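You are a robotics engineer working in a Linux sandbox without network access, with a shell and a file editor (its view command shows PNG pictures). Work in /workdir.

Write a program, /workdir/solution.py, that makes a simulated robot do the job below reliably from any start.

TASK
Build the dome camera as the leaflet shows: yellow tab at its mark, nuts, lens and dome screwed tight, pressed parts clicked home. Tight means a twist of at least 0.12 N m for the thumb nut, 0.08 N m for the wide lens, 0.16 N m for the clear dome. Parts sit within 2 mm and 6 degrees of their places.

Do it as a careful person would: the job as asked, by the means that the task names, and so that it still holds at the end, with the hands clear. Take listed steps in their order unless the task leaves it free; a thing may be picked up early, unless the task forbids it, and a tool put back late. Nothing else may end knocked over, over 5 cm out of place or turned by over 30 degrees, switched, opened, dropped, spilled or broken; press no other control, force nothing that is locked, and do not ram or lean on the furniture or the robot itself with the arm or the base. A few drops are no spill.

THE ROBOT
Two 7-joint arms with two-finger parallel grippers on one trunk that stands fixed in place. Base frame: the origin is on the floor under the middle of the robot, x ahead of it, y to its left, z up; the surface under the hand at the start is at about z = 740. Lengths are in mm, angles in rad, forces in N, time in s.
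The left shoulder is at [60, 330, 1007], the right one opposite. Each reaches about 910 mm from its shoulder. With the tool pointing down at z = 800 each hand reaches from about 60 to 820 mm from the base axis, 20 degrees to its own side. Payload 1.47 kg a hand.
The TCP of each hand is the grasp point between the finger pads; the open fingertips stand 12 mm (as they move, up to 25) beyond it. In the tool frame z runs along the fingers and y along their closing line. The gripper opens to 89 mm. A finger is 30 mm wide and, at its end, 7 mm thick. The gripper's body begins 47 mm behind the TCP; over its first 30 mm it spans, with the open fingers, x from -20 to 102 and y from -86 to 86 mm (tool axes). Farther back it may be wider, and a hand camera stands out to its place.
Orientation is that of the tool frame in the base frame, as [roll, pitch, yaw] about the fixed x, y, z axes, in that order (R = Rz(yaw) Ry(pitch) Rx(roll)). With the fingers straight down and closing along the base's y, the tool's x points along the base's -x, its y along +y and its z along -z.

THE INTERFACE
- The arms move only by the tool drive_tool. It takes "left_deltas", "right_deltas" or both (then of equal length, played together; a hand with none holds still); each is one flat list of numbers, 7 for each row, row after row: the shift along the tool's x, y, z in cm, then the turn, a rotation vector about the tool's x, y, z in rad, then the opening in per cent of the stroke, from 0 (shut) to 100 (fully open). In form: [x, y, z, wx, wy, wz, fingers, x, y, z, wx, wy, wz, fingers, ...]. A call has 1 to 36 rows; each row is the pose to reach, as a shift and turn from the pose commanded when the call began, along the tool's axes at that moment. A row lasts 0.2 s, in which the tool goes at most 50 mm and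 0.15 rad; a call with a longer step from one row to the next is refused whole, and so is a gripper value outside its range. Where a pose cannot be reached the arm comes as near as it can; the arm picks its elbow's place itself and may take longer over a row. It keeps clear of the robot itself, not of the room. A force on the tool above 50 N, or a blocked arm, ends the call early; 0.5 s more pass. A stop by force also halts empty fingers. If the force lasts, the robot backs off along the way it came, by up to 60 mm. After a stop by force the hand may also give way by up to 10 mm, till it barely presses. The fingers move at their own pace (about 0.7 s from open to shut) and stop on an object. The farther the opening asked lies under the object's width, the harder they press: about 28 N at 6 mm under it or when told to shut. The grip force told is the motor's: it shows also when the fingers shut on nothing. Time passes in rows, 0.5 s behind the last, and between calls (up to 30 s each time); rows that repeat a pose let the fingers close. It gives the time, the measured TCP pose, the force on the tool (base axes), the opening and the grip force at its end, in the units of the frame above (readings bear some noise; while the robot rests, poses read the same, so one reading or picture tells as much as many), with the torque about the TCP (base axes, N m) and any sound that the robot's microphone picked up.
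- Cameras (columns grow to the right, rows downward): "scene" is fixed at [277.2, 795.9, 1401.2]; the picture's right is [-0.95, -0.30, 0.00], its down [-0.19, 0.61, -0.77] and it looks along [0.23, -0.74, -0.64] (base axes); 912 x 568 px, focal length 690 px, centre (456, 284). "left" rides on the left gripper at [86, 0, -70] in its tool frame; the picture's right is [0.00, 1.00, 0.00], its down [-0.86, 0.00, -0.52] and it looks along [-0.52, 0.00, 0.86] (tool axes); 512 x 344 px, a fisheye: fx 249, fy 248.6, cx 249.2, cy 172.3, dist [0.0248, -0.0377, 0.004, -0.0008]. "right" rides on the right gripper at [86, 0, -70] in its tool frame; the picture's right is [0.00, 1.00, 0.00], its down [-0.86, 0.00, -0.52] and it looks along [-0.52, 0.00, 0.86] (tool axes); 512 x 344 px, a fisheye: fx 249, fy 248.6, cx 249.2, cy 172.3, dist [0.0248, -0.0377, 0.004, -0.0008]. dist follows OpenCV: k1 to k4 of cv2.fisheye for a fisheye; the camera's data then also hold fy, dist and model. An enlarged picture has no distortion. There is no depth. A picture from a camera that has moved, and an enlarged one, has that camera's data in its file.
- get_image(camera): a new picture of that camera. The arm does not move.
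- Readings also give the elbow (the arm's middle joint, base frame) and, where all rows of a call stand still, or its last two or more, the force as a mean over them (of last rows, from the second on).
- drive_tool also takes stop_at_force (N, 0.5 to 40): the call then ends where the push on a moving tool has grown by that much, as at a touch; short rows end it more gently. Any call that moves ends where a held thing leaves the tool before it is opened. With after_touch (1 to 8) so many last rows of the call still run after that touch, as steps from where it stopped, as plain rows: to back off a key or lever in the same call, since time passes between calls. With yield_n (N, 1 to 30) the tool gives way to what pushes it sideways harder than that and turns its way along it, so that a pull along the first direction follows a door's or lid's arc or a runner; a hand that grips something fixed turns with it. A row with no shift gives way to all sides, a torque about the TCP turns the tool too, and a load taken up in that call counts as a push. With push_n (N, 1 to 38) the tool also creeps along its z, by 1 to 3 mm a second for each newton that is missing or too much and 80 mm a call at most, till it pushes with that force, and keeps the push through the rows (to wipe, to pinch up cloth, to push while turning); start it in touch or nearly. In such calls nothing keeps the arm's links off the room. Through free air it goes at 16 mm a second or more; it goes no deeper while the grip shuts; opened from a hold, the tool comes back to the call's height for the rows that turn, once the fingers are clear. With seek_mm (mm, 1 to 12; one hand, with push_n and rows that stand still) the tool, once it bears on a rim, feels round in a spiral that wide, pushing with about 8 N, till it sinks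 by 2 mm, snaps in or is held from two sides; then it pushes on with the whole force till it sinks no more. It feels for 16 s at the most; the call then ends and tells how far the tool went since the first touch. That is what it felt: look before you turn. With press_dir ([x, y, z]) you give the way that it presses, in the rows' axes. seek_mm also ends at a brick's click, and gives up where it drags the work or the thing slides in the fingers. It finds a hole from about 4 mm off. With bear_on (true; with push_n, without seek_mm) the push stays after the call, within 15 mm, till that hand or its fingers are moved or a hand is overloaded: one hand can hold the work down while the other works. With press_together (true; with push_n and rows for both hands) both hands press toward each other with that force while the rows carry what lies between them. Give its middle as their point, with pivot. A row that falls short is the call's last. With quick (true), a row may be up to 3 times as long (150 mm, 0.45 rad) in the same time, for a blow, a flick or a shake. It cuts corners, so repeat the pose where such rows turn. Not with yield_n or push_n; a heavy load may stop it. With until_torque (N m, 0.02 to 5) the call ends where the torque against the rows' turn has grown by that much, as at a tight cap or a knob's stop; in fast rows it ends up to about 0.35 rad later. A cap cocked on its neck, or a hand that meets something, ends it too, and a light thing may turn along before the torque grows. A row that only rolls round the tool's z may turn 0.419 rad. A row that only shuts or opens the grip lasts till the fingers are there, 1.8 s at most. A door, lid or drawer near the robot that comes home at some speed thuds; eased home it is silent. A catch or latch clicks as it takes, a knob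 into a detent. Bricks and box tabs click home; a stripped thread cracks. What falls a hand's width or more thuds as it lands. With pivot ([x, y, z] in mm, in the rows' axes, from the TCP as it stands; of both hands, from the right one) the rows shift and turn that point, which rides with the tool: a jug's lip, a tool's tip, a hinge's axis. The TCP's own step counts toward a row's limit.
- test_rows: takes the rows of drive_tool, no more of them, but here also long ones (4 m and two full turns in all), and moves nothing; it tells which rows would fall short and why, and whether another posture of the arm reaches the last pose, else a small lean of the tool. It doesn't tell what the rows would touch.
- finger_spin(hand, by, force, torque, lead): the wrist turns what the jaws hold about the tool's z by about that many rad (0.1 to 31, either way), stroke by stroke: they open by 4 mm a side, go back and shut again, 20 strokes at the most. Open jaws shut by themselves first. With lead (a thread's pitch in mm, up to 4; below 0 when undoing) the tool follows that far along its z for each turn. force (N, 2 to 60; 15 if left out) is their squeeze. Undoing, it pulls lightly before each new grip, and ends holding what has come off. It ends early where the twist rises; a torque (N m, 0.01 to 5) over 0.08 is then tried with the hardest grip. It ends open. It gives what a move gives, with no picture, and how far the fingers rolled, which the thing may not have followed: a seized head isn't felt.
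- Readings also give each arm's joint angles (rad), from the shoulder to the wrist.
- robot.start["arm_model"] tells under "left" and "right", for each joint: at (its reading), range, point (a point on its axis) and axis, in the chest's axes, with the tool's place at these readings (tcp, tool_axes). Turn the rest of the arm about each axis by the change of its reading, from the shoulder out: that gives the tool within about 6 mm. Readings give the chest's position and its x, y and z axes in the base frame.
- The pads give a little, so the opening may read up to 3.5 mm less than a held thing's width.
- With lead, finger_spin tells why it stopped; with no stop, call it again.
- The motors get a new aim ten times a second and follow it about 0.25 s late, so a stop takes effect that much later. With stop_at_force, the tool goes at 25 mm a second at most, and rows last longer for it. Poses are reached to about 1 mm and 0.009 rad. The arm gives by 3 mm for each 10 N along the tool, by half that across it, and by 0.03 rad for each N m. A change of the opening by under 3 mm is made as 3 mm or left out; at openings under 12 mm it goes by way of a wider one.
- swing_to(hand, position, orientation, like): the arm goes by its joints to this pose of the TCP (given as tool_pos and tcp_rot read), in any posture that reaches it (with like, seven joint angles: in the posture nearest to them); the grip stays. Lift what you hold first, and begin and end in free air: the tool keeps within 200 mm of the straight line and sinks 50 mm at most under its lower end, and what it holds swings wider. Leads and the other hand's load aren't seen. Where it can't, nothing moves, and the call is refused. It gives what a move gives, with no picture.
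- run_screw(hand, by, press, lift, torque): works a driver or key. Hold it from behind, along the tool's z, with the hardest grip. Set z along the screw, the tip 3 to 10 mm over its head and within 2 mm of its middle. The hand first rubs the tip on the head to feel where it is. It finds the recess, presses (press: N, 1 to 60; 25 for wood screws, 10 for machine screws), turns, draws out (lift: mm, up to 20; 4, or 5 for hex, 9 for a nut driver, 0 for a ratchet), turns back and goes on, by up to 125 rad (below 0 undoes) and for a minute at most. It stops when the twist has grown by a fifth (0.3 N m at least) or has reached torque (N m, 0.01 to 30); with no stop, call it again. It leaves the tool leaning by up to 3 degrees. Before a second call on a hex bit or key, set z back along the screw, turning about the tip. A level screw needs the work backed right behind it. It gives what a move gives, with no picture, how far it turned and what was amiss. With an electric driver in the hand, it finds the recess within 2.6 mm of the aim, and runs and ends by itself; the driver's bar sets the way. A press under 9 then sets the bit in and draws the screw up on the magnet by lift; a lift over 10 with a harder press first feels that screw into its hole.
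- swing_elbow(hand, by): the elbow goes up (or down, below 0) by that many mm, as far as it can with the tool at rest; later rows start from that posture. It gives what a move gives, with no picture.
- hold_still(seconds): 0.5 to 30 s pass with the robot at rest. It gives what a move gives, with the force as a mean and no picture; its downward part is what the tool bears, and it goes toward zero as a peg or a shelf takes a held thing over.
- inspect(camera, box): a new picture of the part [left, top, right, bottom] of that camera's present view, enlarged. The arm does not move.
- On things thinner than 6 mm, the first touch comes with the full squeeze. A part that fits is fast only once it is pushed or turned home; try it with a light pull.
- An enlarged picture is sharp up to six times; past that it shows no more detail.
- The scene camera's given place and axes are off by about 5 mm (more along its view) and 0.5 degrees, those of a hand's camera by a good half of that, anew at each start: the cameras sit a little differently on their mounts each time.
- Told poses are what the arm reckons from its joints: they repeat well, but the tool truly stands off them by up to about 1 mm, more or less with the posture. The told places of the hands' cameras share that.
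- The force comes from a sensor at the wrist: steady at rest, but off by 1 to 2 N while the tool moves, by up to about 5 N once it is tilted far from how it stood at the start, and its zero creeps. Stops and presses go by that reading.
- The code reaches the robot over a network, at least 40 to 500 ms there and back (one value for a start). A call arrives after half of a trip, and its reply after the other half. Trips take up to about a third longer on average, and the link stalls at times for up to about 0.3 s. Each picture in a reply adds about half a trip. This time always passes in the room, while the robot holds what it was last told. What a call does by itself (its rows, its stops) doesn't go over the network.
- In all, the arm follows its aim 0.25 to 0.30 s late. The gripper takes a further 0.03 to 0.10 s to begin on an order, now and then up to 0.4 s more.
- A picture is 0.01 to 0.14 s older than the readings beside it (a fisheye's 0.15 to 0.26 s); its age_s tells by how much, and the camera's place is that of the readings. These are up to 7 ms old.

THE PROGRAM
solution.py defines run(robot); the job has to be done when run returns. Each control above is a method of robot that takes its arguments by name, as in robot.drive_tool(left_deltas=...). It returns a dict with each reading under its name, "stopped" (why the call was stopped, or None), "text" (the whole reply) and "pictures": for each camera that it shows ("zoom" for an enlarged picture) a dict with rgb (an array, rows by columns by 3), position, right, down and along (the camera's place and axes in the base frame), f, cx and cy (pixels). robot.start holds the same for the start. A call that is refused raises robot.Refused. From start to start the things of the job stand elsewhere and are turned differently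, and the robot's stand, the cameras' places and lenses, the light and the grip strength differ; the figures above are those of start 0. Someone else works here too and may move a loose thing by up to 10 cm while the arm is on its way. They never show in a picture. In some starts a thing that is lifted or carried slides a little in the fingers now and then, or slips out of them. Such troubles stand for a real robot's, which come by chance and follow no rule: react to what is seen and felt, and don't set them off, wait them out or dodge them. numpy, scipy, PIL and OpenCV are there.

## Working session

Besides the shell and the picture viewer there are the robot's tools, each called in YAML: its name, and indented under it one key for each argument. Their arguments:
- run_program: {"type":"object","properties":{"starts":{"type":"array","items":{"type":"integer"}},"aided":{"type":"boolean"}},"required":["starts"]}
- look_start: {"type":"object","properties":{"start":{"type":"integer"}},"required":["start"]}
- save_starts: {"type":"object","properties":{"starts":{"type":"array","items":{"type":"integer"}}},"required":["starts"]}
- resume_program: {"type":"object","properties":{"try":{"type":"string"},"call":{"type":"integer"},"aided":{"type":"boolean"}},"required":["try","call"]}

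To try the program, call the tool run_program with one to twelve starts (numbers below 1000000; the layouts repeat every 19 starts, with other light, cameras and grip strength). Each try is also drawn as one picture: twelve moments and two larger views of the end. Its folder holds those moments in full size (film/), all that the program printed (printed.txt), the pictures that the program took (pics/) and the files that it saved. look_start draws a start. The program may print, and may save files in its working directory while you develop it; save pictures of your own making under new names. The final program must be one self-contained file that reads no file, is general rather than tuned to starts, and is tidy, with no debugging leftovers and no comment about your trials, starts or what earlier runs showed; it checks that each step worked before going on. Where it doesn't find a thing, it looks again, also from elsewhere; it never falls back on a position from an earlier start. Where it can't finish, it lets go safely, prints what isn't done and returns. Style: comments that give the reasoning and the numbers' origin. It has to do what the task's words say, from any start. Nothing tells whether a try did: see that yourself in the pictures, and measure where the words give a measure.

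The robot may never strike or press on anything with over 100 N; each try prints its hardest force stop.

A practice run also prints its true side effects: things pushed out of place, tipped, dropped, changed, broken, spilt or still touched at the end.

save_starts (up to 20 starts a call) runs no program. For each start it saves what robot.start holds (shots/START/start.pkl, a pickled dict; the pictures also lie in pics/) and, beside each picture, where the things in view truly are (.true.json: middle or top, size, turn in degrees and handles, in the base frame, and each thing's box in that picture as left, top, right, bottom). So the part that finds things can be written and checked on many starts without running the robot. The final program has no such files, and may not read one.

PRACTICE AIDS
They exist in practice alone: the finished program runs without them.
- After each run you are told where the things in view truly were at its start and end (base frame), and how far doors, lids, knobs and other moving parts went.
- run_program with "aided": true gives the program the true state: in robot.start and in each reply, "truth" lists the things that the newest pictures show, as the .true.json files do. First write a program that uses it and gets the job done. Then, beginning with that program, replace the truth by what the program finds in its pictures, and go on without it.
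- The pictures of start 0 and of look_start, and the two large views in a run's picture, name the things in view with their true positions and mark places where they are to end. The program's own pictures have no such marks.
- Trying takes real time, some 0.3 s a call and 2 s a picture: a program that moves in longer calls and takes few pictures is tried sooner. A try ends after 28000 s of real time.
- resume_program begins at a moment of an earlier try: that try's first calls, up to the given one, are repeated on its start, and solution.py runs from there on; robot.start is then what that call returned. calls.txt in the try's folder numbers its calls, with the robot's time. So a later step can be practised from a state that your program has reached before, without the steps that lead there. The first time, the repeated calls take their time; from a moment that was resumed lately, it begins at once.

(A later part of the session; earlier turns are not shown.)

```bash
cd /workdir && ls && wc -l src/*.py && grep -n "TROUBLE\|HUNT" runs/050_start99/trace.txt | head -40 && grep -n "TROUBLE\|HUNT" runs/050_start97/trace.txt | head -40
```

```text
__pycache__
ba.py
dev.py
e1.py
e10.py
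e11.py
e12.py
e13.py
e14.py
e15.py
e16.py
e17.py
e18.py
e19.py
e2.py
e20.py
e21.py
e22.py
e3.py
e30.py
e31.py
e32.py
e33.py
e34.py
e4.py
e5.py
e6.py
e7.py
e8.py
e9.py
ed.py
hunt0.py
last.py
lib.py
mk.sh
mock.py
mock2.py
mont.py
p1.py
p2.py
pics
pr.py
rd.py
res.sh
runs
shots
solution.py
src
start0
sv.py
t1.py
t10.py
t11.py
t12.py
t13.py
t14.py
t15.py
t16.py
t17.py
t18.py
t19.py
t2.py
t20.py
t21.py
t22.py
t23.py
t24.py
t25.py
t26.py
t27.py
t28.py
t29.py
t3.py
t30.py
t31.py
t32.py
t33.py
t34.py
t35.py
t36.py
t37.py
t38.py
t39.py
t4.py
t40.py
t41.py
t42.py
t43.py
t44.py
t45.py
t46.py
t47.py
t48.py
t49.py
t5.py
t50.py
t51.py
t52.py
t53.py
t54.py
t55.py
t56.py
t57.py
t58.py
t59.py
t6.py
t60.py
t61.py
t62.py
t7.py
t8.py
t9.py
tmp
tools.py
tr.py
tv.py
tw.py
xcfg.py
xdev.py
xexp.py
xlog.py
xres.py
    13 src/a_head.py
   356 src/b_geom.py
   181 src/c_shapes.py
   345 src/d_hand.py
   255 src/e_find.py
   259 src/f_bench.py
   690 src/g_job.py
  2099 total
241: 157  310.8    TROUBLE put_down the left hand was stopped on its way: stopped in row 7 (left hand): the held thing left the tool; the commanded pose is now the measured one
305: 218  452.1    HUNT board  [212, 214, 216, 218] levels [748] at [691.93 223.12 762.8 ] axis [0. 0. 1.] lean 0 sup 0.76 None cpu 4
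344: 231  494.5    TROUBLE pick the board is turned another way than it seemed
414: 265  575.6     TROUBLE find_work the base with its board is not where it was
481: 329  717.2    HUNT thumb nut  [320, 322, 324, 329] levels [740] at [489.43 -39.71 745.75] axis [0. 0. 1.] lean 0 sup 0.66 None cpu 4
493: 342  745.0    HUNT thumb nut  [333, 335, 337, 342] levels [748] at [595.77 193.17 753.75] axis [0. 0. 1.] lean 0 sup 0.62 None cpu 5
507: 357  777.8    HUNT thumb nut  [348, 350, 355, 357] levels [748] at [626.79 122.17 753.75] axis [0. 0. 1.] lean 0 sup 0.60 None cpu 5
760: 531 1025.8   TROUBLE do the thumb nut does not go in
837: 600 1177.6    HUNT thumb nut  [591, 593, 598, 600] levels [748] at [595.76 193.3  753.75] axis [0. 0. 1.] lean 0 sup 0.61 None cpu 5
851: 615 1210.9    HUNT thumb nut  [605, 608, 610, 615] levels [740] at [491.2  -39.71 745.75] axis [0. 0. 1.] lean 0 sup 0.66 None cpu 5
863: 628 1243.8    HUNT thumb nut  [619, 621, 623, 628] levels [748] at [627.08 122.41 753.75] axis [0. 0. 1.] lean 0 sup 0.59 None cpu 5
878: 634 1265.6      TROUBLE close_on the fingers do not get round the part
935: 686 1380.3    TROUBLE find_part the base with its board is not where it was
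947: 699 1410.9    HUNT thumb nut  [690, 692, 694, 699] levels [740] at [525.31   3.53 745.75] axis [0. 0. 1.] lean 0 sup 0.66 None cpu 5
961: 714 1443.2    HUNT thumb nut  [705, 707, 712, 714] levels [748] at [595.33 193.11 753.75] axis [0. 0. 1.] lean 0 sup 0.60 None cpu 5
975: 729 1475.8    HUNT thumb nut  [720, 722, 727, 729] levels [748] at [626.83 122.44 753.75] axis [0. 0. 1.] lean 0 sup 0.59 None cpu 5
1020: 755 1524.0    TROUBLE find_fitted the thumb nut is not in its place
1120: 862 1765.3    HUNT thumb nut  [853, 855, 857, 862] levels [748] at [595.29 192.9  753.75] axis [0. 0. 1.] lean 0 sup 0.60 None cpu 4
1134: 877 1797.7    HUNT thumb nut  [868, 870, 875, 877] levels [748] at [626.63 122.16 753.75] axis [0. 0. 1.] lean 0 sup 0.60 None cpu 3
1154: 898 1838.6    HUNT thumb nut  [884, 887, 894, 898] levels [748, 740] at [761.45 124.16 757.5 ] axis [ 0.84 -0.03  0.54] lean 57 sup 0.27 None cpu 11
1169: 915 1880.6    HUNT thumb nut  [904, 907, 913, 915] levels [748, 740] at [766.59 133.43 749.46] axis [ 0.72 -0.01  0.7 ] lean 46 sup 0.32 None cpu 11
1189: 937 1931.3    HUNT thumb nut  [923, 926, 933, 937] levels [748, 740] at [768.76 226.55 749.5 ] axis [ 0.75 -0.04  0.66] lean 48 sup 0.31 None cpu 11
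1204: 954 1973.8    HUNT thumb nut  [942, 947, 949, 954] levels [740, 756, 756, 761, 766] at [ 566.35 -101.64  763.62] axis [-0.03 -0.3   0.95] lean 18 sup 0.62 None cpu 57
1219: 962 2022.0      TROUBLE close_on the fingers do not get round the part
1252: 990 2071.8    HUNT thumb nut  [981, 983, 988, 990] levels [756] at [ 569.07 -101.63  763.69] axis [-0.07 -0.31  0.95] lean 19 sup 0.57 None cpu 6
1265: 996 2095.9      TROUBLE close_on the fingers do not get round the part
1299:1025 2149.0    HUNT thumb nut  [1013, 1018, 1020, 1025] levels [756] at [ 570.39 -102.21  763.95] axis [0.36 0.09 0.93] lean 22 sup 0.56 None cpu 4
1312:1031 2170.8      TROUBLE close_on the fingers do not get round the part
1343:1057 2222.0    HUNT thumb nut  [1048, 1050, 1055, 1057] levels [756, 756, 761, 766] at [570.84 -95.34 764.17] axis [-0.15 -0.38  0.91] lean 24 sup 0.54 None cpu 8
1354:1061 2239.4      TROUBLE close_on the fingers do not get round the part
1382:1084 2278.9    HUNT thumb nut  [1075, 1077, 1082, 1084] levels [756] at [570.17 -96.85 764.15] axis [-0.37  0.16  0.91] lean 24 sup 0.55 None cpu 3
1393:1088 2289.3      TROUBLE close_on the fingers do not get round the part
1421:1111 2330.3    HUNT thumb nut  [1102, 1104, 1109, 1111] levels [756] at [570.37 -96.84 764.16] axis [-0.37  0.17  0.91] lean 24 sup 0.54 None cpu 4
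1433:1116 2346.2      TROUBLE close_on the fingers do not get round the part
1455:1128 2369.1     TROUBLE find_work the base with its board is not where it was
1462:1132 2384.6      TROUBLE find_work the base with its board is not where it was
1566:1243 2621.3    HUNT thumb nut  [1234, 1236, 1241, 1243] levels [748] at [595.89 193.11 753.75] axis [0. 0. 1.] lean 0 sup 0.60 None cpu 4
1580:1258 2653.5    HUNT thumb nut  [1249, 1251, 1256, 1258] levels [748] at [626.95 122.29 753.75] axis [0. 0. 1.] lean 0 sup 0.60 None cpu 4
1599:1278 2693.6    HUNT thumb nut  [1265, 1268, 1275, 1278] levels [748, 740] at [766.88 133.93 749.46] axis [ 0.72 -0.02  0.69] lean 46 sup 0.33 None cpu 11
1613:1294 2734.2    HUNT thumb nut  [1284, 1286, 1292, 1294] levels [748, 740] at [768.59 205.85 749.51] axis [ 0.75 -0.02  0.66] lean 49 sup 0.31 None cpu 12
243: 159  317.4      TROUBLE close_on the fingers do not get round the part
306: 219  445.1    HUNT thumb nut  [212, 214, 216, 219] levels [748] at [417.69 294.34 753.75] axis [0. 0. 1.] lean 0 sup 0.57 None cpu 6
314: 228  472.4    HUNT thumb nut  [222, 224, 226, 228] levels [740] at [418.74  38.42 745.75] axis [0. 0. 1.] lean 0 sup 0.65 None cpu 5
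323: 238  498.9    HUNT thumb nut  [231, 233, 235, 238] levels [748] at [505.8  293.82 753.75] axis [0. 0. 1.] lean 0 sup 0.59 None cpu 5
338: 244  519.1   TROUBLE do the left hand was stopped on its way: stopped in row 12 (left hand): the held thing left the tool; the commanded pose is now the measured one
398: 301  643.9    HUNT thumb nut  [295, 297, 299, 301] levels [748] at [417.93 294.27 753.75] axis [0. 0. 1.] lean 0 sup 0.59 None cpu 5
407: 311  672.1    HUNT thumb nut  [305, 307, 309, 311] levels [740] at [418.88  38.6  745.75] axis [0. 0. 1.] lean 0 sup 0.65 None cpu 5
416: 321  698.5    HUNT thumb nut  [314, 316, 319, 321] levels [748] at [507.69 195.22 755.74] axis [ 0.84 -0.54  0.02] lean 89 sup 0.47 None cpu 5
456: 351  770.6    HUNT thumb nut  [345, 347, 349, 351] levels [748] at [ 417.46 -107.47  753.75] axis [0. 0. 1.] lean 0 sup 0.61 None cpu 6
1666:1093 2147.2   TROUBLE do the right hand was stopped on its way: stopped in row 19 (right hand): the held thing left the tool; the commanded pose is now the measured one
1747:1193 2347.9    HUNT housing  [1184, 1186, 1191, 1193] levels [757, 744, 749, 754] at [501.64  -4.01 788.26] axis [-0.19 -0.08  0.98] lean 12 sup 0.33 None cpu 17
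1762:1210 2397.1    HUNT housing  [1203, 1205, 1208, 1210] levels [748, 740, 757] at [489.89 -12.32 784.42] axis [ 0.01 -0.13  0.99] lean 8 sup 0.37 None cpu 34
1773:1223 2454.8    HUNT housing  [1214, 1216, 1218, 1223] levels [740, 757, 744, 749, 754] at [495.68 -10.97 782.11] axis [-0.04 -0.08  1.  ] lean 5 sup 0.35 None cpu 45
1783:1230 2499.8     TROUBLE find_work the base with its housing is not where it was
1784:1230 2499.8   TROUBLE do no housing is to be seen
1858:1323 2690.8    HUNT housing  [1317, 1319, 1321, 1323] levels [757, 744, 749, 754] at [505.96  -0.86 781.73] axis [-0.08 -0.    1.  ] lean 5 sup 0.33 None cpu 19
1875:1342 2741.2    HUNT housing  [1333, 1335, 1337, 1342] levels [748, 740, 757] at [502.21  -1.41 787.85] axis [-0.16  0.11  0.98] lean 11 sup 0.37 None cpu 34
1886:1355 2799.2    HUNT housing  [1346, 1348, 1350, 1355] levels [740, 757, 744, 749, 754] at [496.97 -11.35 782.52] axis [-0.1 -0.   1. ] lean 6 sup 0.32 None cpu 48
1896:1362 2844.3     TROUBLE find_work the base with its housing is not where it was
1897:1362 2844.3   TROUBLE do no housing is to be seen
1973:1457 3038.2    HUNT housing  [1451, 1453, 1455, 1457] levels [757, 744, 749, 754] at [505.73  -0.64 781.67] axis [-0.08 -0.01  1.  ] lean 5 sup 0.32 None cpu 18
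1988:1474 3085.6    HUNT housing  [1467, 1469, 1472, 1474] levels [748, 740, 757] at [489.69 -12.03 784.09] axis [ 0.02 -0.12  0.99] lean 7 sup 0.36 None cpu 37
1999:1487 3143.3    HUNT housing  [1478, 1480, 1482, 1487] levels [740, 757, 744, 749, 754] at [496.54 -11.69 781.15] axis [-0.07 -0.02  1.  ] lean 4 sup 0.32 None cpu 44
2009:1494 3188.2     TROUBLE find_work the base with its housing is not where it was
2010:1494 3188.2   TROUBLE do no housing is to be seen
2084:1587 3375.6    HUNT housing  [1581, 1583, 1585, 1587] levels [757, 744, 749, 754] at [501.61  -4.08 788.26] axis [-0.18 -0.09  0.98] lean 12 sup 0.34 None cpu 19
2101:1606 3426.2    HUNT housing  [1597, 1599, 1601, 1606] levels [740, 757] at [502.27  -2.17 788.04] axis [-0.2   0.03  0.98] lean 12 sup 0.37 None cpu 21
2112:1619 3474.9    HUNT housing  [1610, 1612, 1614, 1619] levels [740, 757, 744, 749, 754] at [496.39 -11.93 782.25] axis [-0.08 -0.05  1.  ] lean 5 sup 0.33 None cpu 47
2122:1626 3519.7     TROUBLE find_work the base with its housing is not where it was
2123:1626 3519.7   TROUBLE do no housing is to be seen
2207:1729 3722.2    HUNT housing  [1720, 1722, 1727, 1729] levels [757, 744, 749, 754] at [501.56  -4.07 788.03] axis [-0.19 -0.08  0.98] lean 12 sup 0.34 None cpu 20
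2222:1746 3776.2    HUNT housing  [1739, 1741, 1744, 1746] levels [748, 740, 757] at [502.2   -2.23 788.27] axis [-0.2   0.03  0.98] lean 12 sup 0.38 None cpu 37
2233:1759 3834.1    HUNT housing  [1750, 1752, 1754, 1759] levels [740, 757, 744, 749, 754] at [496.43 -12.2  781.88] axis [-0.08 -0.02  1.  ] lean 5 sup 0.33 None cpu 48
2243:1766 3878.9     TROUBLE find_work the base with its housing is not where it was
2244:1766 3878.9   TROUBLE do no housing is to be seen
2331:1872 4087.0    HUNT housing  [1863, 1865, 1870, 1872] levels [757, 744, 749, 754] at [505.74  -0.88 781.48] axis [-0.08 -0.    1.  ] lean 4 sup 0.33 None cpu 20
2348:1891 4140.7    HUNT housing  [1882, 1884, 1886, 1891] levels [748, 740, 757] at [501.98  -2.32 788.46] axis [-0.21  0.03  0.98] lean 12 sup 0.38 None cpu 38
2359:1904 4198.4    HUNT housing  [1895, 1897, 1899, 1904] levels [740, 757, 744, 749, 754] at [497.05 -11.46 782.67] axis [-0.1  0.   1. ] lean 6 sup 0.32 None cpu 52
2369:1911 4243.3     TROUBLE find_work the base with its housing is not where it was
2370:1911 4243.3   TROUBLE do no housing is to be seen
```

```bash
cd /workdir && cat src/g_job.py
```

```text
# ----------------------------------------------------------------------------------------------
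# Looking, taking and putting down
# ----------------------------------------------------------------------------------------------
Load = namedtuple("Load", "kind width held origin")
# From 960 mm a picture covers 300 mm ahead by 320 mm across. The second round looks between the first one's places.
SURVEY_ROUNDS = ([(336, 120), (486, 120), (650, 120), (650, 420), (486, 420), (336, 420)],
                 [(400, 20), (570, 20), (570, 270), (570, 520), (400, 520), (400, 270)])


class Worker:
    def __init__(self, robot):
        self.link = Link(robot)
        self.hands = [Hand(self.link, side) for side in ("left", "right")]
        self.bench = Bench()

    def other(self, hand):
        return self.hands[hand is self.hands[0]]

    def safe_height(self, hand, start, end):
        """The TCP's height at which a hand and its load pass 12 mm over what stands between two poses."""
        def over(points, radius):
            lowest = min((points @ pose.axes[2]).min() for pose in (start, end))
            return self.bench.top_along(start.at, end.at, radius) + 12 - lowest

        fingers, body = hand_points(min(hand.gap, hand.opening))
        if hand.load:
            # A load is carried low, so that it does not fall far if it slips.
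            front = np.r_[fingers, hand.load.held.outer(circle(0, 0, 0, hand.load.kind.radius))]
            return max(over(front, np.linalg.norm(front[:, :2], axis=1).max() + 20), over(body, 200))
        # An empty hand also clears the tallest loose part, wherever someone may have put it.
        return max(over(fingers, 80), over(body, 200), TRAY_FLOOR + DOME.height + 33)

    def move_over(self, hand, tool):
        """Takes a hand over all things and round the leaflet, till it hangs over a pose."""
        alone = self.other(hand).pose.at[2] > 900
        hand.straighten(alone)
        for _ in range(2):
            start, stops = hand.pose, [tool]
            if abs(hand.wrist_at(tool) - hand.wrist_at(start)) > 0.3:
                stops[:0] = [self.bench.off_leaflet(p) for p in (start, tool) if self.bench.off_leaflet(p) is not p]
            for stop in stops:
                stop = stop.at_height(max(stop.at[2], self.safe_height(hand, stop, stop)))
                arrived = hand.travel(stop, self.safe_height(hand, hand.pose, stop), 24 if hand.load else 45)
            hand.straighten(alone)
            if arrived:
                return
        self.bench.failures.append((hand.side, tool))
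        raise Trouble(f"the {hand.side} hand does not reach its place")

    def park(self, hand):
        spot = np.array([380.0, 380.0 * hand.outward, 980.0])
        if np.linalg.norm(hand.pose.at - spot) > 30:
            yaw = yaw_of(hand.pose) + hand.azimuth(spot) - hand.azimuth(hand.pose.at)
            self.move_over(hand, Pose(spot, tool_axes(yaw - hand.outward * 0.4 * hand.wrist)))

    def approach(self, hand, tool):
        self.park(self.other(hand))
        self.move_over(hand, tool)

    def survey(self, due):
        """Looks over the whole table; a second time, from other places, if something is missing."""
        bench, views, last = self.bench, [], self.bench.work
        for places in SURVEY_ROUNDS:
            for hand in self.hands:
                self.park(self.other(hand))
                for x, y in places:
                    hand.opening = STROKE
                    hand.straighten()
                    hand.travel(hand.hanging(x, hand.outward * y, 960), 960)
                    views.append(hand.view((121, 0, 377, 220)))
                    if hand.mount is MOUNT:
                        hand.calibrate()
                        views[-1].camera = views[-1].tool * hand.mount
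            if not bench.learn(views, due):
                break
        # A part that has fallen onto the work may hide it. Each step measures the work anew before it touches it.
        if bench.work and bench.stage.marks:
            with contextlib.suppress(Trouble):
                bench.work = self.find_part(self.visit_work(), Thing(bench.stage, bench.work, 1), bench.work)
        bench.work = bench.work or last
        if not bench.work:
            raise Trouble(f"the {bench.stage.name} is not to be seen")

    def visit_work(self):
        """Brings the nearer hand over the work."""
        hand = min(self.hands, key=lambda h: apart(h.shoulder, self.bench.work.at))
        hand.opening = STROKE
        self.approach(hand, hand.hanging(*self.bench.work.at[:2], 0))
        return hand

    def find_work(self, hand, stud=(0, 0, 0)):
        """Measures where the work stands now. It is light, so each step shifts it or swings it round a stud."""
        bench, shape = self.bench, self.bench.work_shape()
        pose = bench.work.at_height(bench.floor(bench.work.at))
        view = hand.look(pose.at + 15 * UP, 68)
        if hand.load:
            view = view.behind(hand.load.kind.drums(view.tool * hand.load.held, 1.0))
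        if bench.stage.marks:
            guesses = [pose.swung(pose.outer(stud), angle) for angle in np.linspace(-0.4, 0.4, 11)]
        else:
            # The housing stands up to 3 mm high till it has clicked.
            guesses = [pose.shifted(z * UP) for z in range(4)]
        pose = best_of(view, shape, [slide_onto(view, shape, guess, 3.5 if any(stud) else 10) for guess in guesses])
        if bench.stage.marks and not any(stud):
            pose = turn_onto(view, shape, pose, 0.06)
        fit = settle([(view, shape)], pose, (5, 5, 0.3, 1e-3, 1e-3, 0.05 if bench.stage.marks else 1e-3))
        if fit.support < 0.4:
            raise Trouble(f"the {bench.stage.name} is not where it was")
        bench.work = Pose.upright(fit.pose.at, fit.pose.yaw)
        return bench.work

    def find_part(self, hand, thing, pose):
        """Measures a part from close by. From afar glare may have belied its turn, so it is tried all ways round."""
        bench, kind = self.bench, thing.kind
        shape = bench.work_shape() if kind is bench.stage else kind.shape
        near = [solid for solid in bench.solids(thing) if solid.distance(pose.at) < kind.radius + 40]
        view = hand.look(pose.at + kind.height / 2 * UP, kind.radius + 14).behind(near)

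        def fit_from(guess):
            guess = slide_onto(view, shape, guess, 7)
            guess = turn_onto(view, shape, guess, 0.3) if kind.marks else guess
            return settle([(view, shape)], guess, (5, 5, 0.4, 1e-3, 1e-3, 0.1 if kind.marks else 1e-3))

        pose = pose.at_height(bench.floor(pose.at))
        fit = fit_from(pose)
        # The card on its edge is alike from both sides.
        if kind.marks and kind is not CARD:
            palette = Palette(view)
            guesses = [palette.turned(kind, fit.pose), *(pose.swung(pose.at, angle) for angle in TURNS[2::2])]
            fits = [fit, *map(fit_from, guesses)]
            # Two of the three studs fit at a wrong turn too, so the colours count as well as the outline.
            merits = 0.5 * palette.merits(kind, [f.pose for f in fits]) + [f.support + 0.05 * (f is fit) for f in fits]
            fit = fits[merits.argmax()]
        if fit.support < 0.4:
            raise Trouble(f"the {kind.name} is not where it was")
        return Pose.upright(fit.pose.at, fit.pose.yaw)

    def find_load(self, hand):
        """Measures how the held part sits between the fingers."""
        hand.check_load()
        load, kind = hand.load, hand.load.kind
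        view = hand.look((hand.pose * load.held).at + kind.height / 2 * UP, kind.radius + 10)
        prior, sights, spin = view.tool * load.held, [(view, kind.shape)], 0.04 if kind is BOARD else 1e-3
        fit = settle(sights, slide_onto(view, kind.shape, prior, 2.5), (1, 1, 0.4, 0.02, 0.02, spin), prior=prior)
        # The picture tells a height poorly, so a slide down the pads counts only if it fits clearly better.
        sunk = best_of(view, kind.shape, [prior.shifted(-z * UP) for z in np.arange(2, 10, 0.4)])
        sunk = settle(sights, sunk, (0.3, 0.3, 1, 0.02, 0.02, spin))
        fit = sunk if sunk.support > fit.support + 0.15 else fit
        if fit.support < 0.35 or apart(fit.pose.at, prior.at) > 2:
            raise Trouble(f"the {kind.name} has slid in the fingers")
        held = Pose(view.tool.inner(fit.pose.at), load.held.axes @ turn(wrap(fit.pose.yaw - prior.yaw) * UP))
        hand.load = load._replace(held=held)

    def easiest(self, hand, grips, poses):
        """Of the ways to hold a part at some poses, the tool's pose with the most room and the least turning."""
        bench, options = self.bench, []
        for grip in grips:
            tools = [pose * grip.held.inverse() for pose in poses]
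            costs = bench.costs(hand, grip, poses, bench.solids()) + grip.toll
            options += zip(costs + [abs(hand.wrist_at(tool) - hand.wrist) for tool in tools], tools)
        return min(options, key=lambda option: option[0])[1]

    def close_on(self, hand, tool, width):
        """Goes down round a part of this width and shuts the jaws on it."""
        hand.go(tool.at_height(hand.pose.at[2]))
        if hand.lower(tool, 5) < 1.5:
            hand.settle_at(tool, 0.7)
            hand.set_gap(0)
            if hand.holds(width):
                return
        self.bench.failures.append((hand.side, tool))
        raise Trouble("the fingers do not get round the part")

    def grasp(self, plan, pose):
        hand, grip = plan.hand, plan.grip
        self.close_on(hand, pose * grip.held.inverse(), grip.width)
        # The jaws centre the part between them; along their pads it stays where it was seen.
        seen = hand.pose.inner(pose.at)
        hand.load = Load(plan.thing.kind, grip.width, Pose((seen[0], grip.held.at[1], seen[2]), grip.held.axes), pose)
        self.bench.forget(plan.thing)

    def pick(self, plan):
        hand, grip, thing = plan.hand, plan.grip, plan.thing
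        tool, hand.opening = plan.start * grip.held.inverse(), grip.width + SPARE
        # The leaning fingers would hide half of the seal, so the hand looks at it before it leans.
        self.approach(hand, Pose(plan.start.at, tool_axes(yaw_of(tool))) if thing.kind is SEAL else tool)
        pose = self.find_work(hand) if thing.kind is self.bench.stage else self.find_part(hand, thing, plan.start)
        if abs(wrap(pose.yaw - plan.start.yaw)) > 0.45 and thing.kind is not self.bench.stage:
            self.bench.forget(thing)
            self.bench.loose.append(thing._replace(pose=pose))
            raise ChangeOfPlan(f"the {thing.kind.name} is turned another way than it seemed")
        if thing.kind is SEAL:
            self.move_over(hand, pose * grip.held.inverse())
        self.grasp(plan, pose)

    def let_go(self, hand, width):
        hand.set_gap(width + SPARE)
        hand.load = None
        hand.go(hand.pose.at_height(max(hand.pose.at[2], self.safe_height(hand, hand.pose, hand.pose))), 12)

    def put_down(self, hand, pose):
        tool = pose * hand.load.held.inverse()
        self.move_over(hand, tool)
        hand.lower(tool.shifted(4 * UP), 4)
        hand.lower(tool.shifted(-3 * UP), 1.2, 5)
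        self.let_go(hand, hand.load.width)

    def relay(self, plan):
        """Moves a loose part to another place on the table."""
        self.pick(plan)
        self.put_down(plan.hand, plan.goal)
        self.bench.loose.append(plan.thing._replace(pose=plan.goal))
        return self.bench.loose[-1]

    def withdraw(self):
        """Puts back what a hand carries, lets go of all else, and parks both hands: a leaning one first."""
        hands = sorted(self.hands, key=lambda hand: -hand.pose.lean)
        for hand in hands:
            if hand.load and hand.holds(hand.load.width):
                with contextlib.suppress(Trouble):
                    self.put_down(hand, hand.load.origin)
            if hand.load:
                # The hand goes on for about 20 mm after a part has left it.
                place, origin = (hand.pose * hand.load.held).at, hand.load.origin.at
                place -= min(20.0, apart(place, origin)) * level(heading(place - origin))
                self.bench.drops[hand.load.kind.part].append(place)
            hand.load = None
            if hand.pose.at[2] < 900:
                hand.set_gap(hand.gap + SPARE if hand.gap > 1.2 else 0)
                hand.go(hand.pose * Pose((0, 0, -80 if hand.pose.lean > 0.3 else -45)), 12)
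        for hand in hands:
            with contextlib.suppress(Trouble):
                self.park(hand)

    def examine(self, step, place, reach):
        """Looks at a place from four sides; gives a step's part if it is within `reach` of there, however it lies."""
        bench, part, hand = self.bench, step.kind, min(self.hands, key=lambda h: apart(h.shoulder, place))
        spots, out = bench.resting_places(step, place, reach), hand.azimuth(place)
        levels = [TRAY_FLOOR, *(row[0, 2] for row in spots)]
        place = np.array([*place[:2], (TRAY_FLOOR + max(levels)) / 2])
        over = place - max(0.0, apart(hand.shoulder, place) - 680) * level(out) + 80 * UP
        hand.opening, views = STROKE, []
        for wrist in (-2.3, -0.8, 0.8, 2.3) if spots else ():
            with contextlib.suppress(Trouble):
                self.approach(hand, bench.off_leaflet(Pose(over, tool_axes(out + math.pi + wrist))))
                views.append(hand.look(place + part.height / 2 * UP, part.radius + reach + 8 + 0.3 * np.ptp(levels)))
        thing = hunt(views, part, spots) if len(views) > 1 else None
        # A true part scores 0.44 or more; a rim or the leaflet's print, about 0.3.
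        return thing if thing and thing.score > 0.42 else None

    def rake(self, hand, thing):
        """Sets the shut fingertips on a wedged part and draws it toward the most room; gives that place."""
        middle = thing.kind.middle(thing.pose)
        ends = circle(*middle, 10)
        end = ends[sum(np.exp(-solid.distance(ends) / 4) for solid in self.bench.solids()).argmin()]
        top = self.easiest(hand, [grip_at(0, thing.kind.radius * UP)], [Pose.upright(middle, yaw) for yaw in TURNS])
        hand.opening = 0
        self.approach(hand, top)
        if hand.lower(top.shifted(5 * UP), 5) < 1.5:
            hand.lower(top.shifted(-3 * UP), 1.2, 8)
            hand.go(hand.pose.shifted(hand.push(4)))
            # A part that rolls goes half as far as the fingers.
            hand.go(hand.pose.shifted(2 * (end - middle)), 3, stop_at_force=12)
        self.let_go(hand, 0)
        return end

    def stand_up(self, thing):
        """Takes a part that lies, leans or stands on the work to a free spot; gives where it is then."""
        bench, kind, lean = self.bench, thing.kind, thing.pose.lean
        spots = bench.free_spots(thing, self.hands)
        if kind.sides:
            # The hand tips it by up to 60 degrees, from where it falls on its foot. A hemmed-in part is only moved.
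< truncated lines 273-411 >
...   self.pick(bench.plan(Thing(DECK, bench.work, 1), [goal], [hand], GRIPS[DECK]))
            held, width, hand.load = hand.load.held, hand.load.width, None
            hand.travel((goal * held.inverse()).at_height(hand.pose.at[2]), hand.pose.at[2], 10)
            bench.work = hand.pose * held
            self.let_go(hand, width)
            self.find_work(hand)

    def screw_axis(self, hand, step, side=SIDE):
        """A frame on a thread's axis; its x points to the side from which the hand works."""
        work = self.bench.work
        axis = work.outer((*step.seat[:2], 0))
        return Pose.upright(axis, heading(axis - work.at) if step.kind is NUT else self.screw_side(hand, side))

    def put_on(self, step):
        """Fetches a step's part and sets it into its place; gives the hand that did it."""
        bench, kind, screwed = self.bench, step.kind, isinstance(step.fastening, Thread)
        rest = np.array([*step.seat[:2], step.rest])
        goals = [bench.work * Pose.upright(rest + 30 * screwed * UP, yaw) for yaw in ([0] if kind.marks else TURNS)]
        plan = self.bring_near(kind, goals)
        hand = plan.hand
        if screwed:
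            self.present(hand, step)
            goal = self.screw_axis(hand, step) * Pose.upright(step.rest * UP, math.pi + 0.45)
            plan = self.best_plan([plan.thing], [goal], [hand])
        place = bench.work.inverse() * plan.goal
        self.pick(plan)
        if not any(self.insert(hand, step, self.take_aim(hand, place)) for _ in range(2)):
            bench.failures.append((hand.side, hand.pose))
            raise Trouble(f"the {kind.name} does not go in")
        hand.check_load()
        bench.fitted.append(step)
        width, axis, hand.load = hand.load.width, (hand.pose * hand.load.held).at, None
        if screwed:
            self.stroke(hand, axis, 0.9, step.fastening.snug)
        self.let_go(hand, width)
        return hand

    def take_aim(self, hand, place):
        """Measures the work and the held part from one pose, so that the camera's errors cancel."""
        tool = self.bench.work * place * hand.load.held.inverse()
        aside = tool.shifted((33 + 0.3 * hand.load.kind.radius) * level(yaw_of(tool)))
        self.approach(hand, aside.at_height(self.safe_height(hand, aside, tool)))
        self.find_load(hand)
        return self.find_work(hand) * place * hand.load.held.inverse()

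    def insert(self, hand, step, tool):
        """Lowers the held part to its rest, pecking round the aim if it meets the rim; tells if it went in."""
        hover = tool.shifted((step.entry + 2 - step.rest) * UP)
        hand.go(tool.at_height(self.safe_height(hand, hand.pose, tool)), 24)
        hand.check_load()
        if hand.lower(hover, 5) > 1.5:
            return False
        deep = 3 + min(2.5, 0.55 * (step.entry - step.rest))
        for peck in PECKS:
            hand.check_load()
            hand.settle_at(hover.shifted(peck))
            if hand.lower(tool.shifted(peck - 3 * UP), 1.2, deep) < deep:
                return True
            hand.go(hand.pose.at_height(hover.at[2]), 5)
        return False

    def find_fitted(self, hand, step, least=0.3):
        """Gives the pose of a step's part in the frame of its seat. One that is not there has to be fetched anew."""
        bench, kind = self.bench, step.kind
        # The fingers move on past the part, out of the camera's sight of it.
        yaw = yaw_of(hand.pose)
        self.approach(hand, Pose(bench.work.outer(step.seat) + 35 * level(yaw), tool_axes(yaw)))
        seat = self.find_work(hand) * Pose(step.seat)
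        blinds = [drum for other in bench.fitted if other is not step
                  for drum in other.kind.drums(bench.work * Pose(other.seat), -0.5)]
        view = hand.look(seat.at + kind.height / 2 * UP, kind.radius + 12).behind(blinds)
        heights, aside = np.arange(-2, step.rest - step.seat[2] + 3, 0.4), view.camera.axes[:, 0] * (1, 1, 0)
        guesses = [seat.shifted(z * UP + y * aside) for z in heights for y in np.linspace(-2, 2, 9)]
        pose = best_of(view, kind.shape, guesses)
        if kind is MODULE:
            pose = turn_onto(view, kind.shape, pose, 0.6)
        fit = settle([(view, kind.shape)], pose, (0.5, 0.5, 1, 0.01, 0.01, 0.1 if kind.marks else 1e-3))
        if min(fit.support, *matches(view, kind.shape, [fit.pose])) < least or apart(fit.pose.at, seat.at) > 2.5:
            bench.fitted.remove(step)
            raise Trouble(f"the {kind.name} is not in its place")
        return seat.inverse() * fit.pose

    def true_up(self, hand, step, seen):
        """Turns the night module on its column till its tab is at the mark: nothing there guides it."""
        width = GRIPS[MODULE][0].width
        for _ in range(3):
            # A little over a third of the task's 6 degrees.
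            if abs(seen.yaw) < 0.04:
                return
            part = self.bench.work * Pose(step.seat) * Pose.upright(seen.at, seen.yaw)
            tool, hand.opening = self.easiest(hand, GRIPS[MODULE], [part]), width + SPARE
            self.approach(hand, tool)
            self.close_on(hand, tool, width)
            hand.go(hand.pose.swung(part.at, -seen.yaw))
            self.let_go(hand, width)
            seen = self.find_fitted(hand, step)
        if abs(seen.yaw) > 0.08:
            raise Trouble("the yellow tab is not at its mark")

    def press_home(self, hand, step):
        push = step.fastening
        poses = [self.bench.work * Pose.upright(step.seat, yaw) for yaw in TURNS]
        home, hand.opening = self.easiest(hand, [grip_at(push.gap, push.z * UP)], poses), push.gap
        hover = home.shifted((step.rest - step.seat[2] + 4) * UP)
        self.approach(hand, home)
        if hand.lower(hover, 5) > 1.5:
            raise Trouble(f"the {step.kind.name} stands too high to be pressed")
        hand.settle_at(hover, 0.6)
        done = hand.press(home, push.silent)
        # Under the push, fingers that stand apart may have closed in on the part.
        self.let_go(hand, push.gap)
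        if not done:
            raise Trouble(f"the {step.kind.name} does not go home")

    def stroke(self, hand, axis, angle, snug):
        """Shuts the jaws and turns them clockwise with a light push; tells if the twist rose to `snug`."""
        start, hand.opening = hand.pose, 0
        sweep = [start.swung(axis, -a) for a in np.linspace(0, angle, math.ceil(angle / 0.38) + 1)]
        push = hand.push(5)
        stopped = hand.drive([start, *(p.shifted(push) for p in sweep), sweep[-1].shifted(0.2 * push)],
                             quick=True, until_torque=snug)
        return bool(stopped)

    def wind_back(self, hand, thread, axis, offset, angle):
        """Opens the jaws and turns them to an angle, counted anticlockwise from the middle of their swing."""
        tool = wrench(thread, axis, offset)
        now, hand.opening = wrap(yaw_of(hand.pose) - yaw_of(tool)), thread.width + SPARE - 2
        back = [tool.swung(axis.at, a) for a in np.linspace(now, angle, 2 + int(abs(angle - now) / 0.38))]
        hand.drive([hand.pose, *back[1:], back[-1], back[-1]], quick=True)

    def run_down(self, hand, step):
        """Turns a nut, lens or dome stroke by stroke till it is snug.

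        A stroke also stops now and then where the part only binds, so it takes two stops in a row near the
        thread's end, and four before that.
        """
        thread, stops, share = step.fastening, 0, 0.0
        while share < 1.3 and stops < (2 if share > 0.85 else 4):
            axis = self.screw_axis(hand, step)
            self.wind_back(hand, thread, axis, thread.offset, SWING)
            yaw = yaw_of(hand.pose)
            stopped = self.stroke(hand, axis.at, 2 * SWING, thread.snug)
            share += abs(wrap(yaw - yaw_of(hand.pose))) / thread.length
            if not hand.holds(thread.width):
                raise Trouble(f"the {step.kind.name} is no longer between the fingers")
            if stopped and step.kind is NUT:
                self.find_work(hand, step.seat)
            stops = stops + 1 if stopped else 0

    def hold_down(self, hand, side, hold):
        """Leans a hand's shut fingertips on the work, from opposite `side`."""
        out = -level(side)
        # The camera goes to the side that takes the last joint toward the middle of its range.
        way_round = 1 if wrap(side - hand.azimuth(self.bench.work.at)) > 0 else -1
        axes = turn((heading(out) - way_round * math.pi / 2) * UP) @ turn((-way_round * hold.lean, 0, 0)) @ DOWN
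        tool = Pose(self.bench.work.at + hold.radius * out + hold.z * UP - tip_depth(0) * axes[:, 2], axes)
        back = 1.6 * out if hold.sideways else UP
        hand.opening = 0
        # It takes its posture while still well away from the other arm.
        self.move_over(hand, Pose(hand.pose.at, axes))
        self.move_over(hand, tool * Pose((0, 0, -80)))
        hand.go(tool.shifted(5 * back) * Pose((0, 0, -8)), 20)
        hand.go(tool.shifted(5 * back), 5, stop_at_force=6)
        touched = 0.5 < hand.lower(tool.shifted(-5 * back), 1.2, 8 * back @ back, back) < 8 * back @ back
        if touched:
            height, way = hand.pose.at[2], unit(-UP - 0.15 * out) @ axes
            hand.drive([hand.pose] * 6, push_n=hold.force, bear_on=True, press_dir=way.tolist())
        if not touched or hand.pose.at[2] < height - 5:
            raise Trouble("the holding hand finds no hold")

    def twist_on(self, hand, axis, thread, zero, most):
        """Turns shut jaws by up to 0.7 rad, till the twist is that of a tight part; gives the most that it was.

        The first step is short, as the part may be tight already. The pads ride over a seated nut's ten corners,
        and the twist peaks for only 0.2 rad at each; so the steps shorten again as the most twist nears the goal.
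        """
        left, peak = 0.7, 0.0
        angle = least = min(0.06, thread.pace / 3)
        while left > 0.04 and peak < thread.tight:
            if hand.drive([hand.pose.swung(axis, -share * angle) for share in (0.33, 0.67, 1, 1, 1)]):
                raise Trouble("the hands are in each other's way")
            left, peak = left - angle, max(peak, hand.twist(axis) - zero)
            angle = min(left, max(least, thread.pace * (1 - max(most, peak) / thread.tight)))
        return peak

    def tighten(self, hand, step):
        """Twists a part on, by the wrist's torque reading, while the other hand holds; tells if it got tight.

        The reading is good to 0.02 N m, so the goal has to be passed by far, reached in two grips or neared in four.
        """
        thread, helper, axis = step.fastening, self.other(hand), self.screw_axis(hand, step, FAR_SIDE)
        peaks, tight = [], False
        while not tight and len(peaks) < 12 + thread.length:
            # To keep clear of the other hand, this one stands 9 mm back and swings only 0.35 rad to either side.
            self.wind_back(hand, thread, axis, 9, 0.35)
            zero = hand.twist(axis.at)
            hand.set_gap(0)
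            if not peaks:
                self.hold_down(helper, axis.yaw, thread.hold)
            peaks.append(self.twist_on(hand, axis.at, thread, zero, max(peaks[-3:], default=0.0)))
            shares = np.array(peaks) / thread.tight
            tight = shares.max() >= 1.5 or (shares >= 1).sum() >= 2 or (shares >= 0.85).sum() >= 4
        hand.set_gap(thread.width + SPARE)
        helper.go(helper.pose * Pose((0, 0, -80)), 12)
        return tight

    def screw_home(self, hand, step):
        thread = step.fastening
        self.present(hand, step)
        hand.opening = thread.width + SPARE
        tool = wrench(thread, self.screw_axis(hand, step), thread.offset)
        self.approach(hand, tool)
        self.close_on(hand, tool, thread.width)
        self.run_down(hand, step)
        tight = self.tighten(hand, step)
        self.let_go(hand, thread.width)
        if not tight:
            raise Trouble(f"the {step.kind.name} does not get tight")

    def get_on(self, step):
        """Sees to it that a step's part is in its place; gives the hand that is there and the part's pose."""
        bench = self.bench
        if step not in bench.fitted and len(bench.spare(step.kind)) < bench.wanted(step.kind):
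            # A part that is nowhere on the table may have fallen into its place, but that takes better proof.
            fitted, work = bench.fitted, bench.work
            bench.fitted = [*fitted, step]
            try:
                hand = self.visit_work()
                return hand, self.find_fitted(hand, step, 0.5)
            except Trouble:
                bench.fitted, bench.work = fitted, work
        hand = self.visit_work() if step in bench.fitted else self.put_on(step)
        return hand, self.find_fitted(hand, step)

    def do(self, step, clicks):
        """Does one step. `clicks` is how many had been heard before it: a part may click as it is set in."""
        if self.bench.stage is BASE:
            self.place_base()
        hand, seen = self.get_on(step)
        if isinstance(step.fastening, Push):
            if self.link.clicks == clicks:
                if step.kind is MODULE:
                    self.true_up(hand, step, seen)
                self.press_home(hand, step)
                self.find_fitted(hand, step)
        else:
            if step.fastening:
                self.screw_home(hand, step)
                seen = self.find_fitted(hand, step)
            # One picture tells a height to about 1.5 mm only; a part that has not gone down stands 5 mm or more high.
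            if seen.at[2] > 3.5:
                raise Trouble(f"the {step.kind.name} stands {seen.at[2]:.0f} mm too high")
        self.bench.finished.append(step)

    def see_through(self, step):
        """Does a step. After any trouble it lets go, looks over the table and tries again; tells if it got done."""
        bench, clicks, lost = self.bench, self.link.clicks, not self.bench.work
        for attempt in range(8):
            try:
                if lost:
                    self.survey(step.kind)
                if lost and attempt and step not in bench.fitted:
                    self.recover(step)
                self.do(step, clicks)
                return True
            except Trouble as trouble:
                print(f"{step.kind.name}: {trouble}")
                lost = not isinstance(trouble, ChangeOfPlan)
                self.withdraw()
            # A part that keeps failing may sit askew, so it is then looked for like a lost one.
            if attempt % 3 == 2 and step in bench.fitted:
                bench.fitted.remove(step)
        return False


def run(robot):
    builder = Builder(robot)
    undone = list(itertools.dropwhile(builder.see_through, STEPS))
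    builder.withdraw()
    print("Not done: " + ", ".join(step.kind.name for step in undone) if undone else "The dome camera is built.")
```

```bash
cd /workdir && sed -n 265,418p src/g_job.py
```

```text
        return end

    def stand_up(self, thing):
        """Takes a part that lies, leans or stands on the work to a free spot; gives where it is then."""
        bench, kind, lean = self.bench, thing.kind, thing.pose.lean
        spots = bench.free_spots(thing, self.hands)
        if kind.sides:
            # The hand tips it by up to 60 degrees, from where it falls on its foot. A hemmed-in part is only moved.
            grips, solids = grips_of_fallen(kind, lean), bench.solids()
            costs = [bench.costs(hand, grips[0], [thing.pose], solids)[0] for hand in self.hands]
            hand = self.hands[np.argmin(costs)]
            if min(costs) < 25:
                goals = [kind.resting(spot, hand.azimuth(spot), max(0.0, lean - 1.05)) for spot in spots[::10]]
                plan = bench.plan(thing, goals, [hand], grips[:1])
            else:
                plan = bench.plan(thing, [kind.resting(spots[0], yaw, lean) for yaw in TURNS], self.hands, grips)
        else:
            # A large part is held as ever, with the hand leaning as it does.
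            plan = bench.plan(thing, [Pose.upright(spots[0], yaw) for yaw in TURNS], self.hands, GRIPS[kind])
        plan.hand.opening = plan.grip.width + SPARE
        self.approach(plan.hand, plan.start * plan.grip.held.inverse())
        try:
            self.grasp(plan, plan.start)
        except Trouble:
            if not kind.sides:
                raise
            self.let_go(plan.hand, plan.grip.width)
            return self.rake(plan.hand, thing)
        self.put_down(plan.hand, plan.goal)
        bench.drops[kind.part].append(kind.middle(plan.goal))
        return kind.middle(plan.goal)

    def make_ready(self, step, place, reach):
        """Sees to it that a step's part, if there is one near a place, stands on the table or in a tray."""
        bench = self.bench
        for _ in range(6):
            thing, rest = self.examine(step, place, reach), bench.work.outer((*step.seat[:2], step.rest + 3))
            # One that has fallen into its place is left there.
            if not thing or (thing.pose.lean < 0.2 and apart(thing.pose.at, rest) < 3 and thing.pose.at[2] < rest[2]):
                return
            if thing.pose.lean < 0.01 and thing.pose.at[2] == bench.floor(thing.pose.at):
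                bench.loose.append(thing)
                return
            place, reach = self.stand_up(thing), 15

    def recover(self, step):
        """Makes sure of a step's loose parts after a mishap: from afar, a fallen one is mistaken or missed."""
        bench, part = self.bench, step.kind
        seen = sorted(bench.spare(part), key=lambda thing: -thing.score)
        drops = bench.drops[part][::-1]
        strays = sorted(bench.strays(), key=lambda place: apart(place, [*drops, bench.work.at][0]))
        places = [*[(thing.pose.at, 12) for thing in seen], *[(place, 32) for place in drops[:2]],
                  *[(place, 12 + 0.5 * part.radius) for place in strays[:4]], (bench.work.at, bench.stage.radius)]
        for index, (place, reach) in enumerate(places):
            if index < len(seen):
                bench.forget(seen[index])
            elif len(bench.spare(part)) == bench.wanted(part):
                break
            try:
                self.make_ready(step, place, reach)
            except Trouble as trouble:
                print(f"{part.name}: {trouble}")
                self.withdraw()


# ----------------------------------------------------------------------------------------------
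# The steps of the leaflet
# ----------------------------------------------------------------------------------------------
PECKS = [np.zeros(3), *circle(0, 0, 0, 0.7, 6), *circle(0, 0, 0, 1.4, 8)]
SWING = 1.1  # rad to either side: any farther, and a finger that turns a nut meets the board's column
# From which side of the work a hand screws, in rad outward from straight ahead; the other hand holds from opposite.
# Where that one leans far, it has to lean across its own arm, or its wrist would lock.
SIDE, FAR_SIDE = 1.35, 2.1


def wrench(thread, axis, offset):
    """The pose in which a hand turns a part: its camera outward, its fingers `offset` mm out from the axis."""
    return axis * grip_at(thread.width, thread.z * UP, math.pi, 0, -offset).held.inverse()


class Builder(Worker):
    def best_plan(self, things, goals, hands):
        """A part is built in with the fingers upright, if it has such a grip."""
        kind = things[0].kind
        grips = [grip for grip in GRIPS[kind] if grip.held.lean < 0.1] or GRIPS[kind]
        return min((self.bench.plan(thing, goals, hands, grips) for thing in things), key=lambda plan: plan.cost)

    def bring_near(self, kind, goals):
        """Plans a part's way to the work. One that is far off or hemmed in is first moved to a free spot."""
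        things = [self.stand_card(thing) if thing.kind is FLAT_CARD else thing for thing in self.bench.spare(kind)]
        if not things:
            raise Trouble(f"no {kind.name} is to be seen")
        direct = self.best_plan(things, goals, self.hands)
        spot = self.bench.free_spots(direct.thing, self.hands)[0]
        with self.bench.leaving_out(direct.thing):
            moved = [Thing(kind, Pose.upright(spot, yaw), 1) for yaw in (TURNS[::4] if kind.marks else [0])]
            onward = self.best_plan(moved, goals, self.hands)
        ends = [onward.thing.pose] if kind.marks else [Pose.upright(spot, yaw) for yaw in TURNS]
        relay = min((self.bench.plan(thing, ends, self.hands, GRIPS[kind]) for thing in things), key=lambda p: p.cost)
        if relay.cost + onward.cost > direct.cost - 15:
            return direct
        return self.best_plan([self.relay(relay)], goals, self.hands)

    def stand_card(self, thing):
        """Lays the card with its lower edge away from a shoulder, where there is room, and tips it onto that edge."""
        bench, solids = self.bench, self.bench.solids(thing)
        options = [(hand, Pose.upright(spot, hand.azimuth(spot) - math.pi / 2))
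                   for spot in bench.free_spots(thing, self.hands)[::10] for hand in self.hands]
        hand, pose = min(options, key=lambda o: bench.costs(o[0], TIPPING_GRIP, [o[1], o[1] * TIPPED], solids).sum())
        thing = self.relay(bench.plan(thing, [pose], self.hands, GRIPS[FLAT_CARD]))
        self.pick(Plan(0, hand, TIPPING_GRIP, thing, thing.pose, None))
        flat = hand.load.origin
        self.put_down(hand, flat * TIPPED)
        bench.loose.append(Thing(CARD, flat * STOOD, 1))
        return bench.loose[-1]

    def work_spot(self, within):
        """The best place on the bare table for the work, and how much better it is than the present one."""
        bench = self.bench
        thing = Thing(bench.stage, bench.work, 1)
        spots = [spot for spot in bench.free_spots(thing, self.hands, within) if spot[2] == TABLE]
        spots = np.array([bench.work.at, *spots[:1]])
        unease = bench.unease(spots, thing, self.hands)
        return spots[unease.argmin()], unease[0] - unease.min()

    def place_base(self):
        """Moves the base to where both hands reach it with room to spare, unless it stands there already."""
        bench = self.bench
        spot, gain = self.work_spot(math.inf)
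        if gain > 15:
            goals = [Pose.upright(spot, yaw) for yaw in TURNS]
            plan = bench.plan(Thing(BASE, bench.work, 1), goals, self.hands, GRIPS[BASE])
            self.pick(plan)
            bench.work = None
            self.put_down(plan.hand, plan.goal)
            bench.work = plan.goal

    def screw_side(self, hand, side=SIDE):
        return hand.azimuth(self.bench.work.at) + side * hand.outward

    def present(self, hand, step):
        """Turns the work on the table, by the board's column, till a nut's stud is on this hand's side."""
        bench = self.bench
        yaw = self.screw_side(hand) - heading(step.seat)
        if step.kind is NUT and abs(wrap(bench.work.yaw - yaw)) > 0.3:
            goal = Pose.upright(self.work_spot(25)[0], yaw)
            self.pick(bench.plan(Thing(DECK, bench.work, 1), [goal], [hand], GRIPS[DECK]))
            held, width, hand.load = hand.load.held, hand.load.width, None
            hand.travel((goal * held.inverse()).at_height(hand.pose.at[2]), hand.pose.at[2], 10)
            bench.work = hand.pose * held
            self.let_go(hand, width)
            self.find_work(hand)

    def screw_axis(self, hand, step, side=SIDE):
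```

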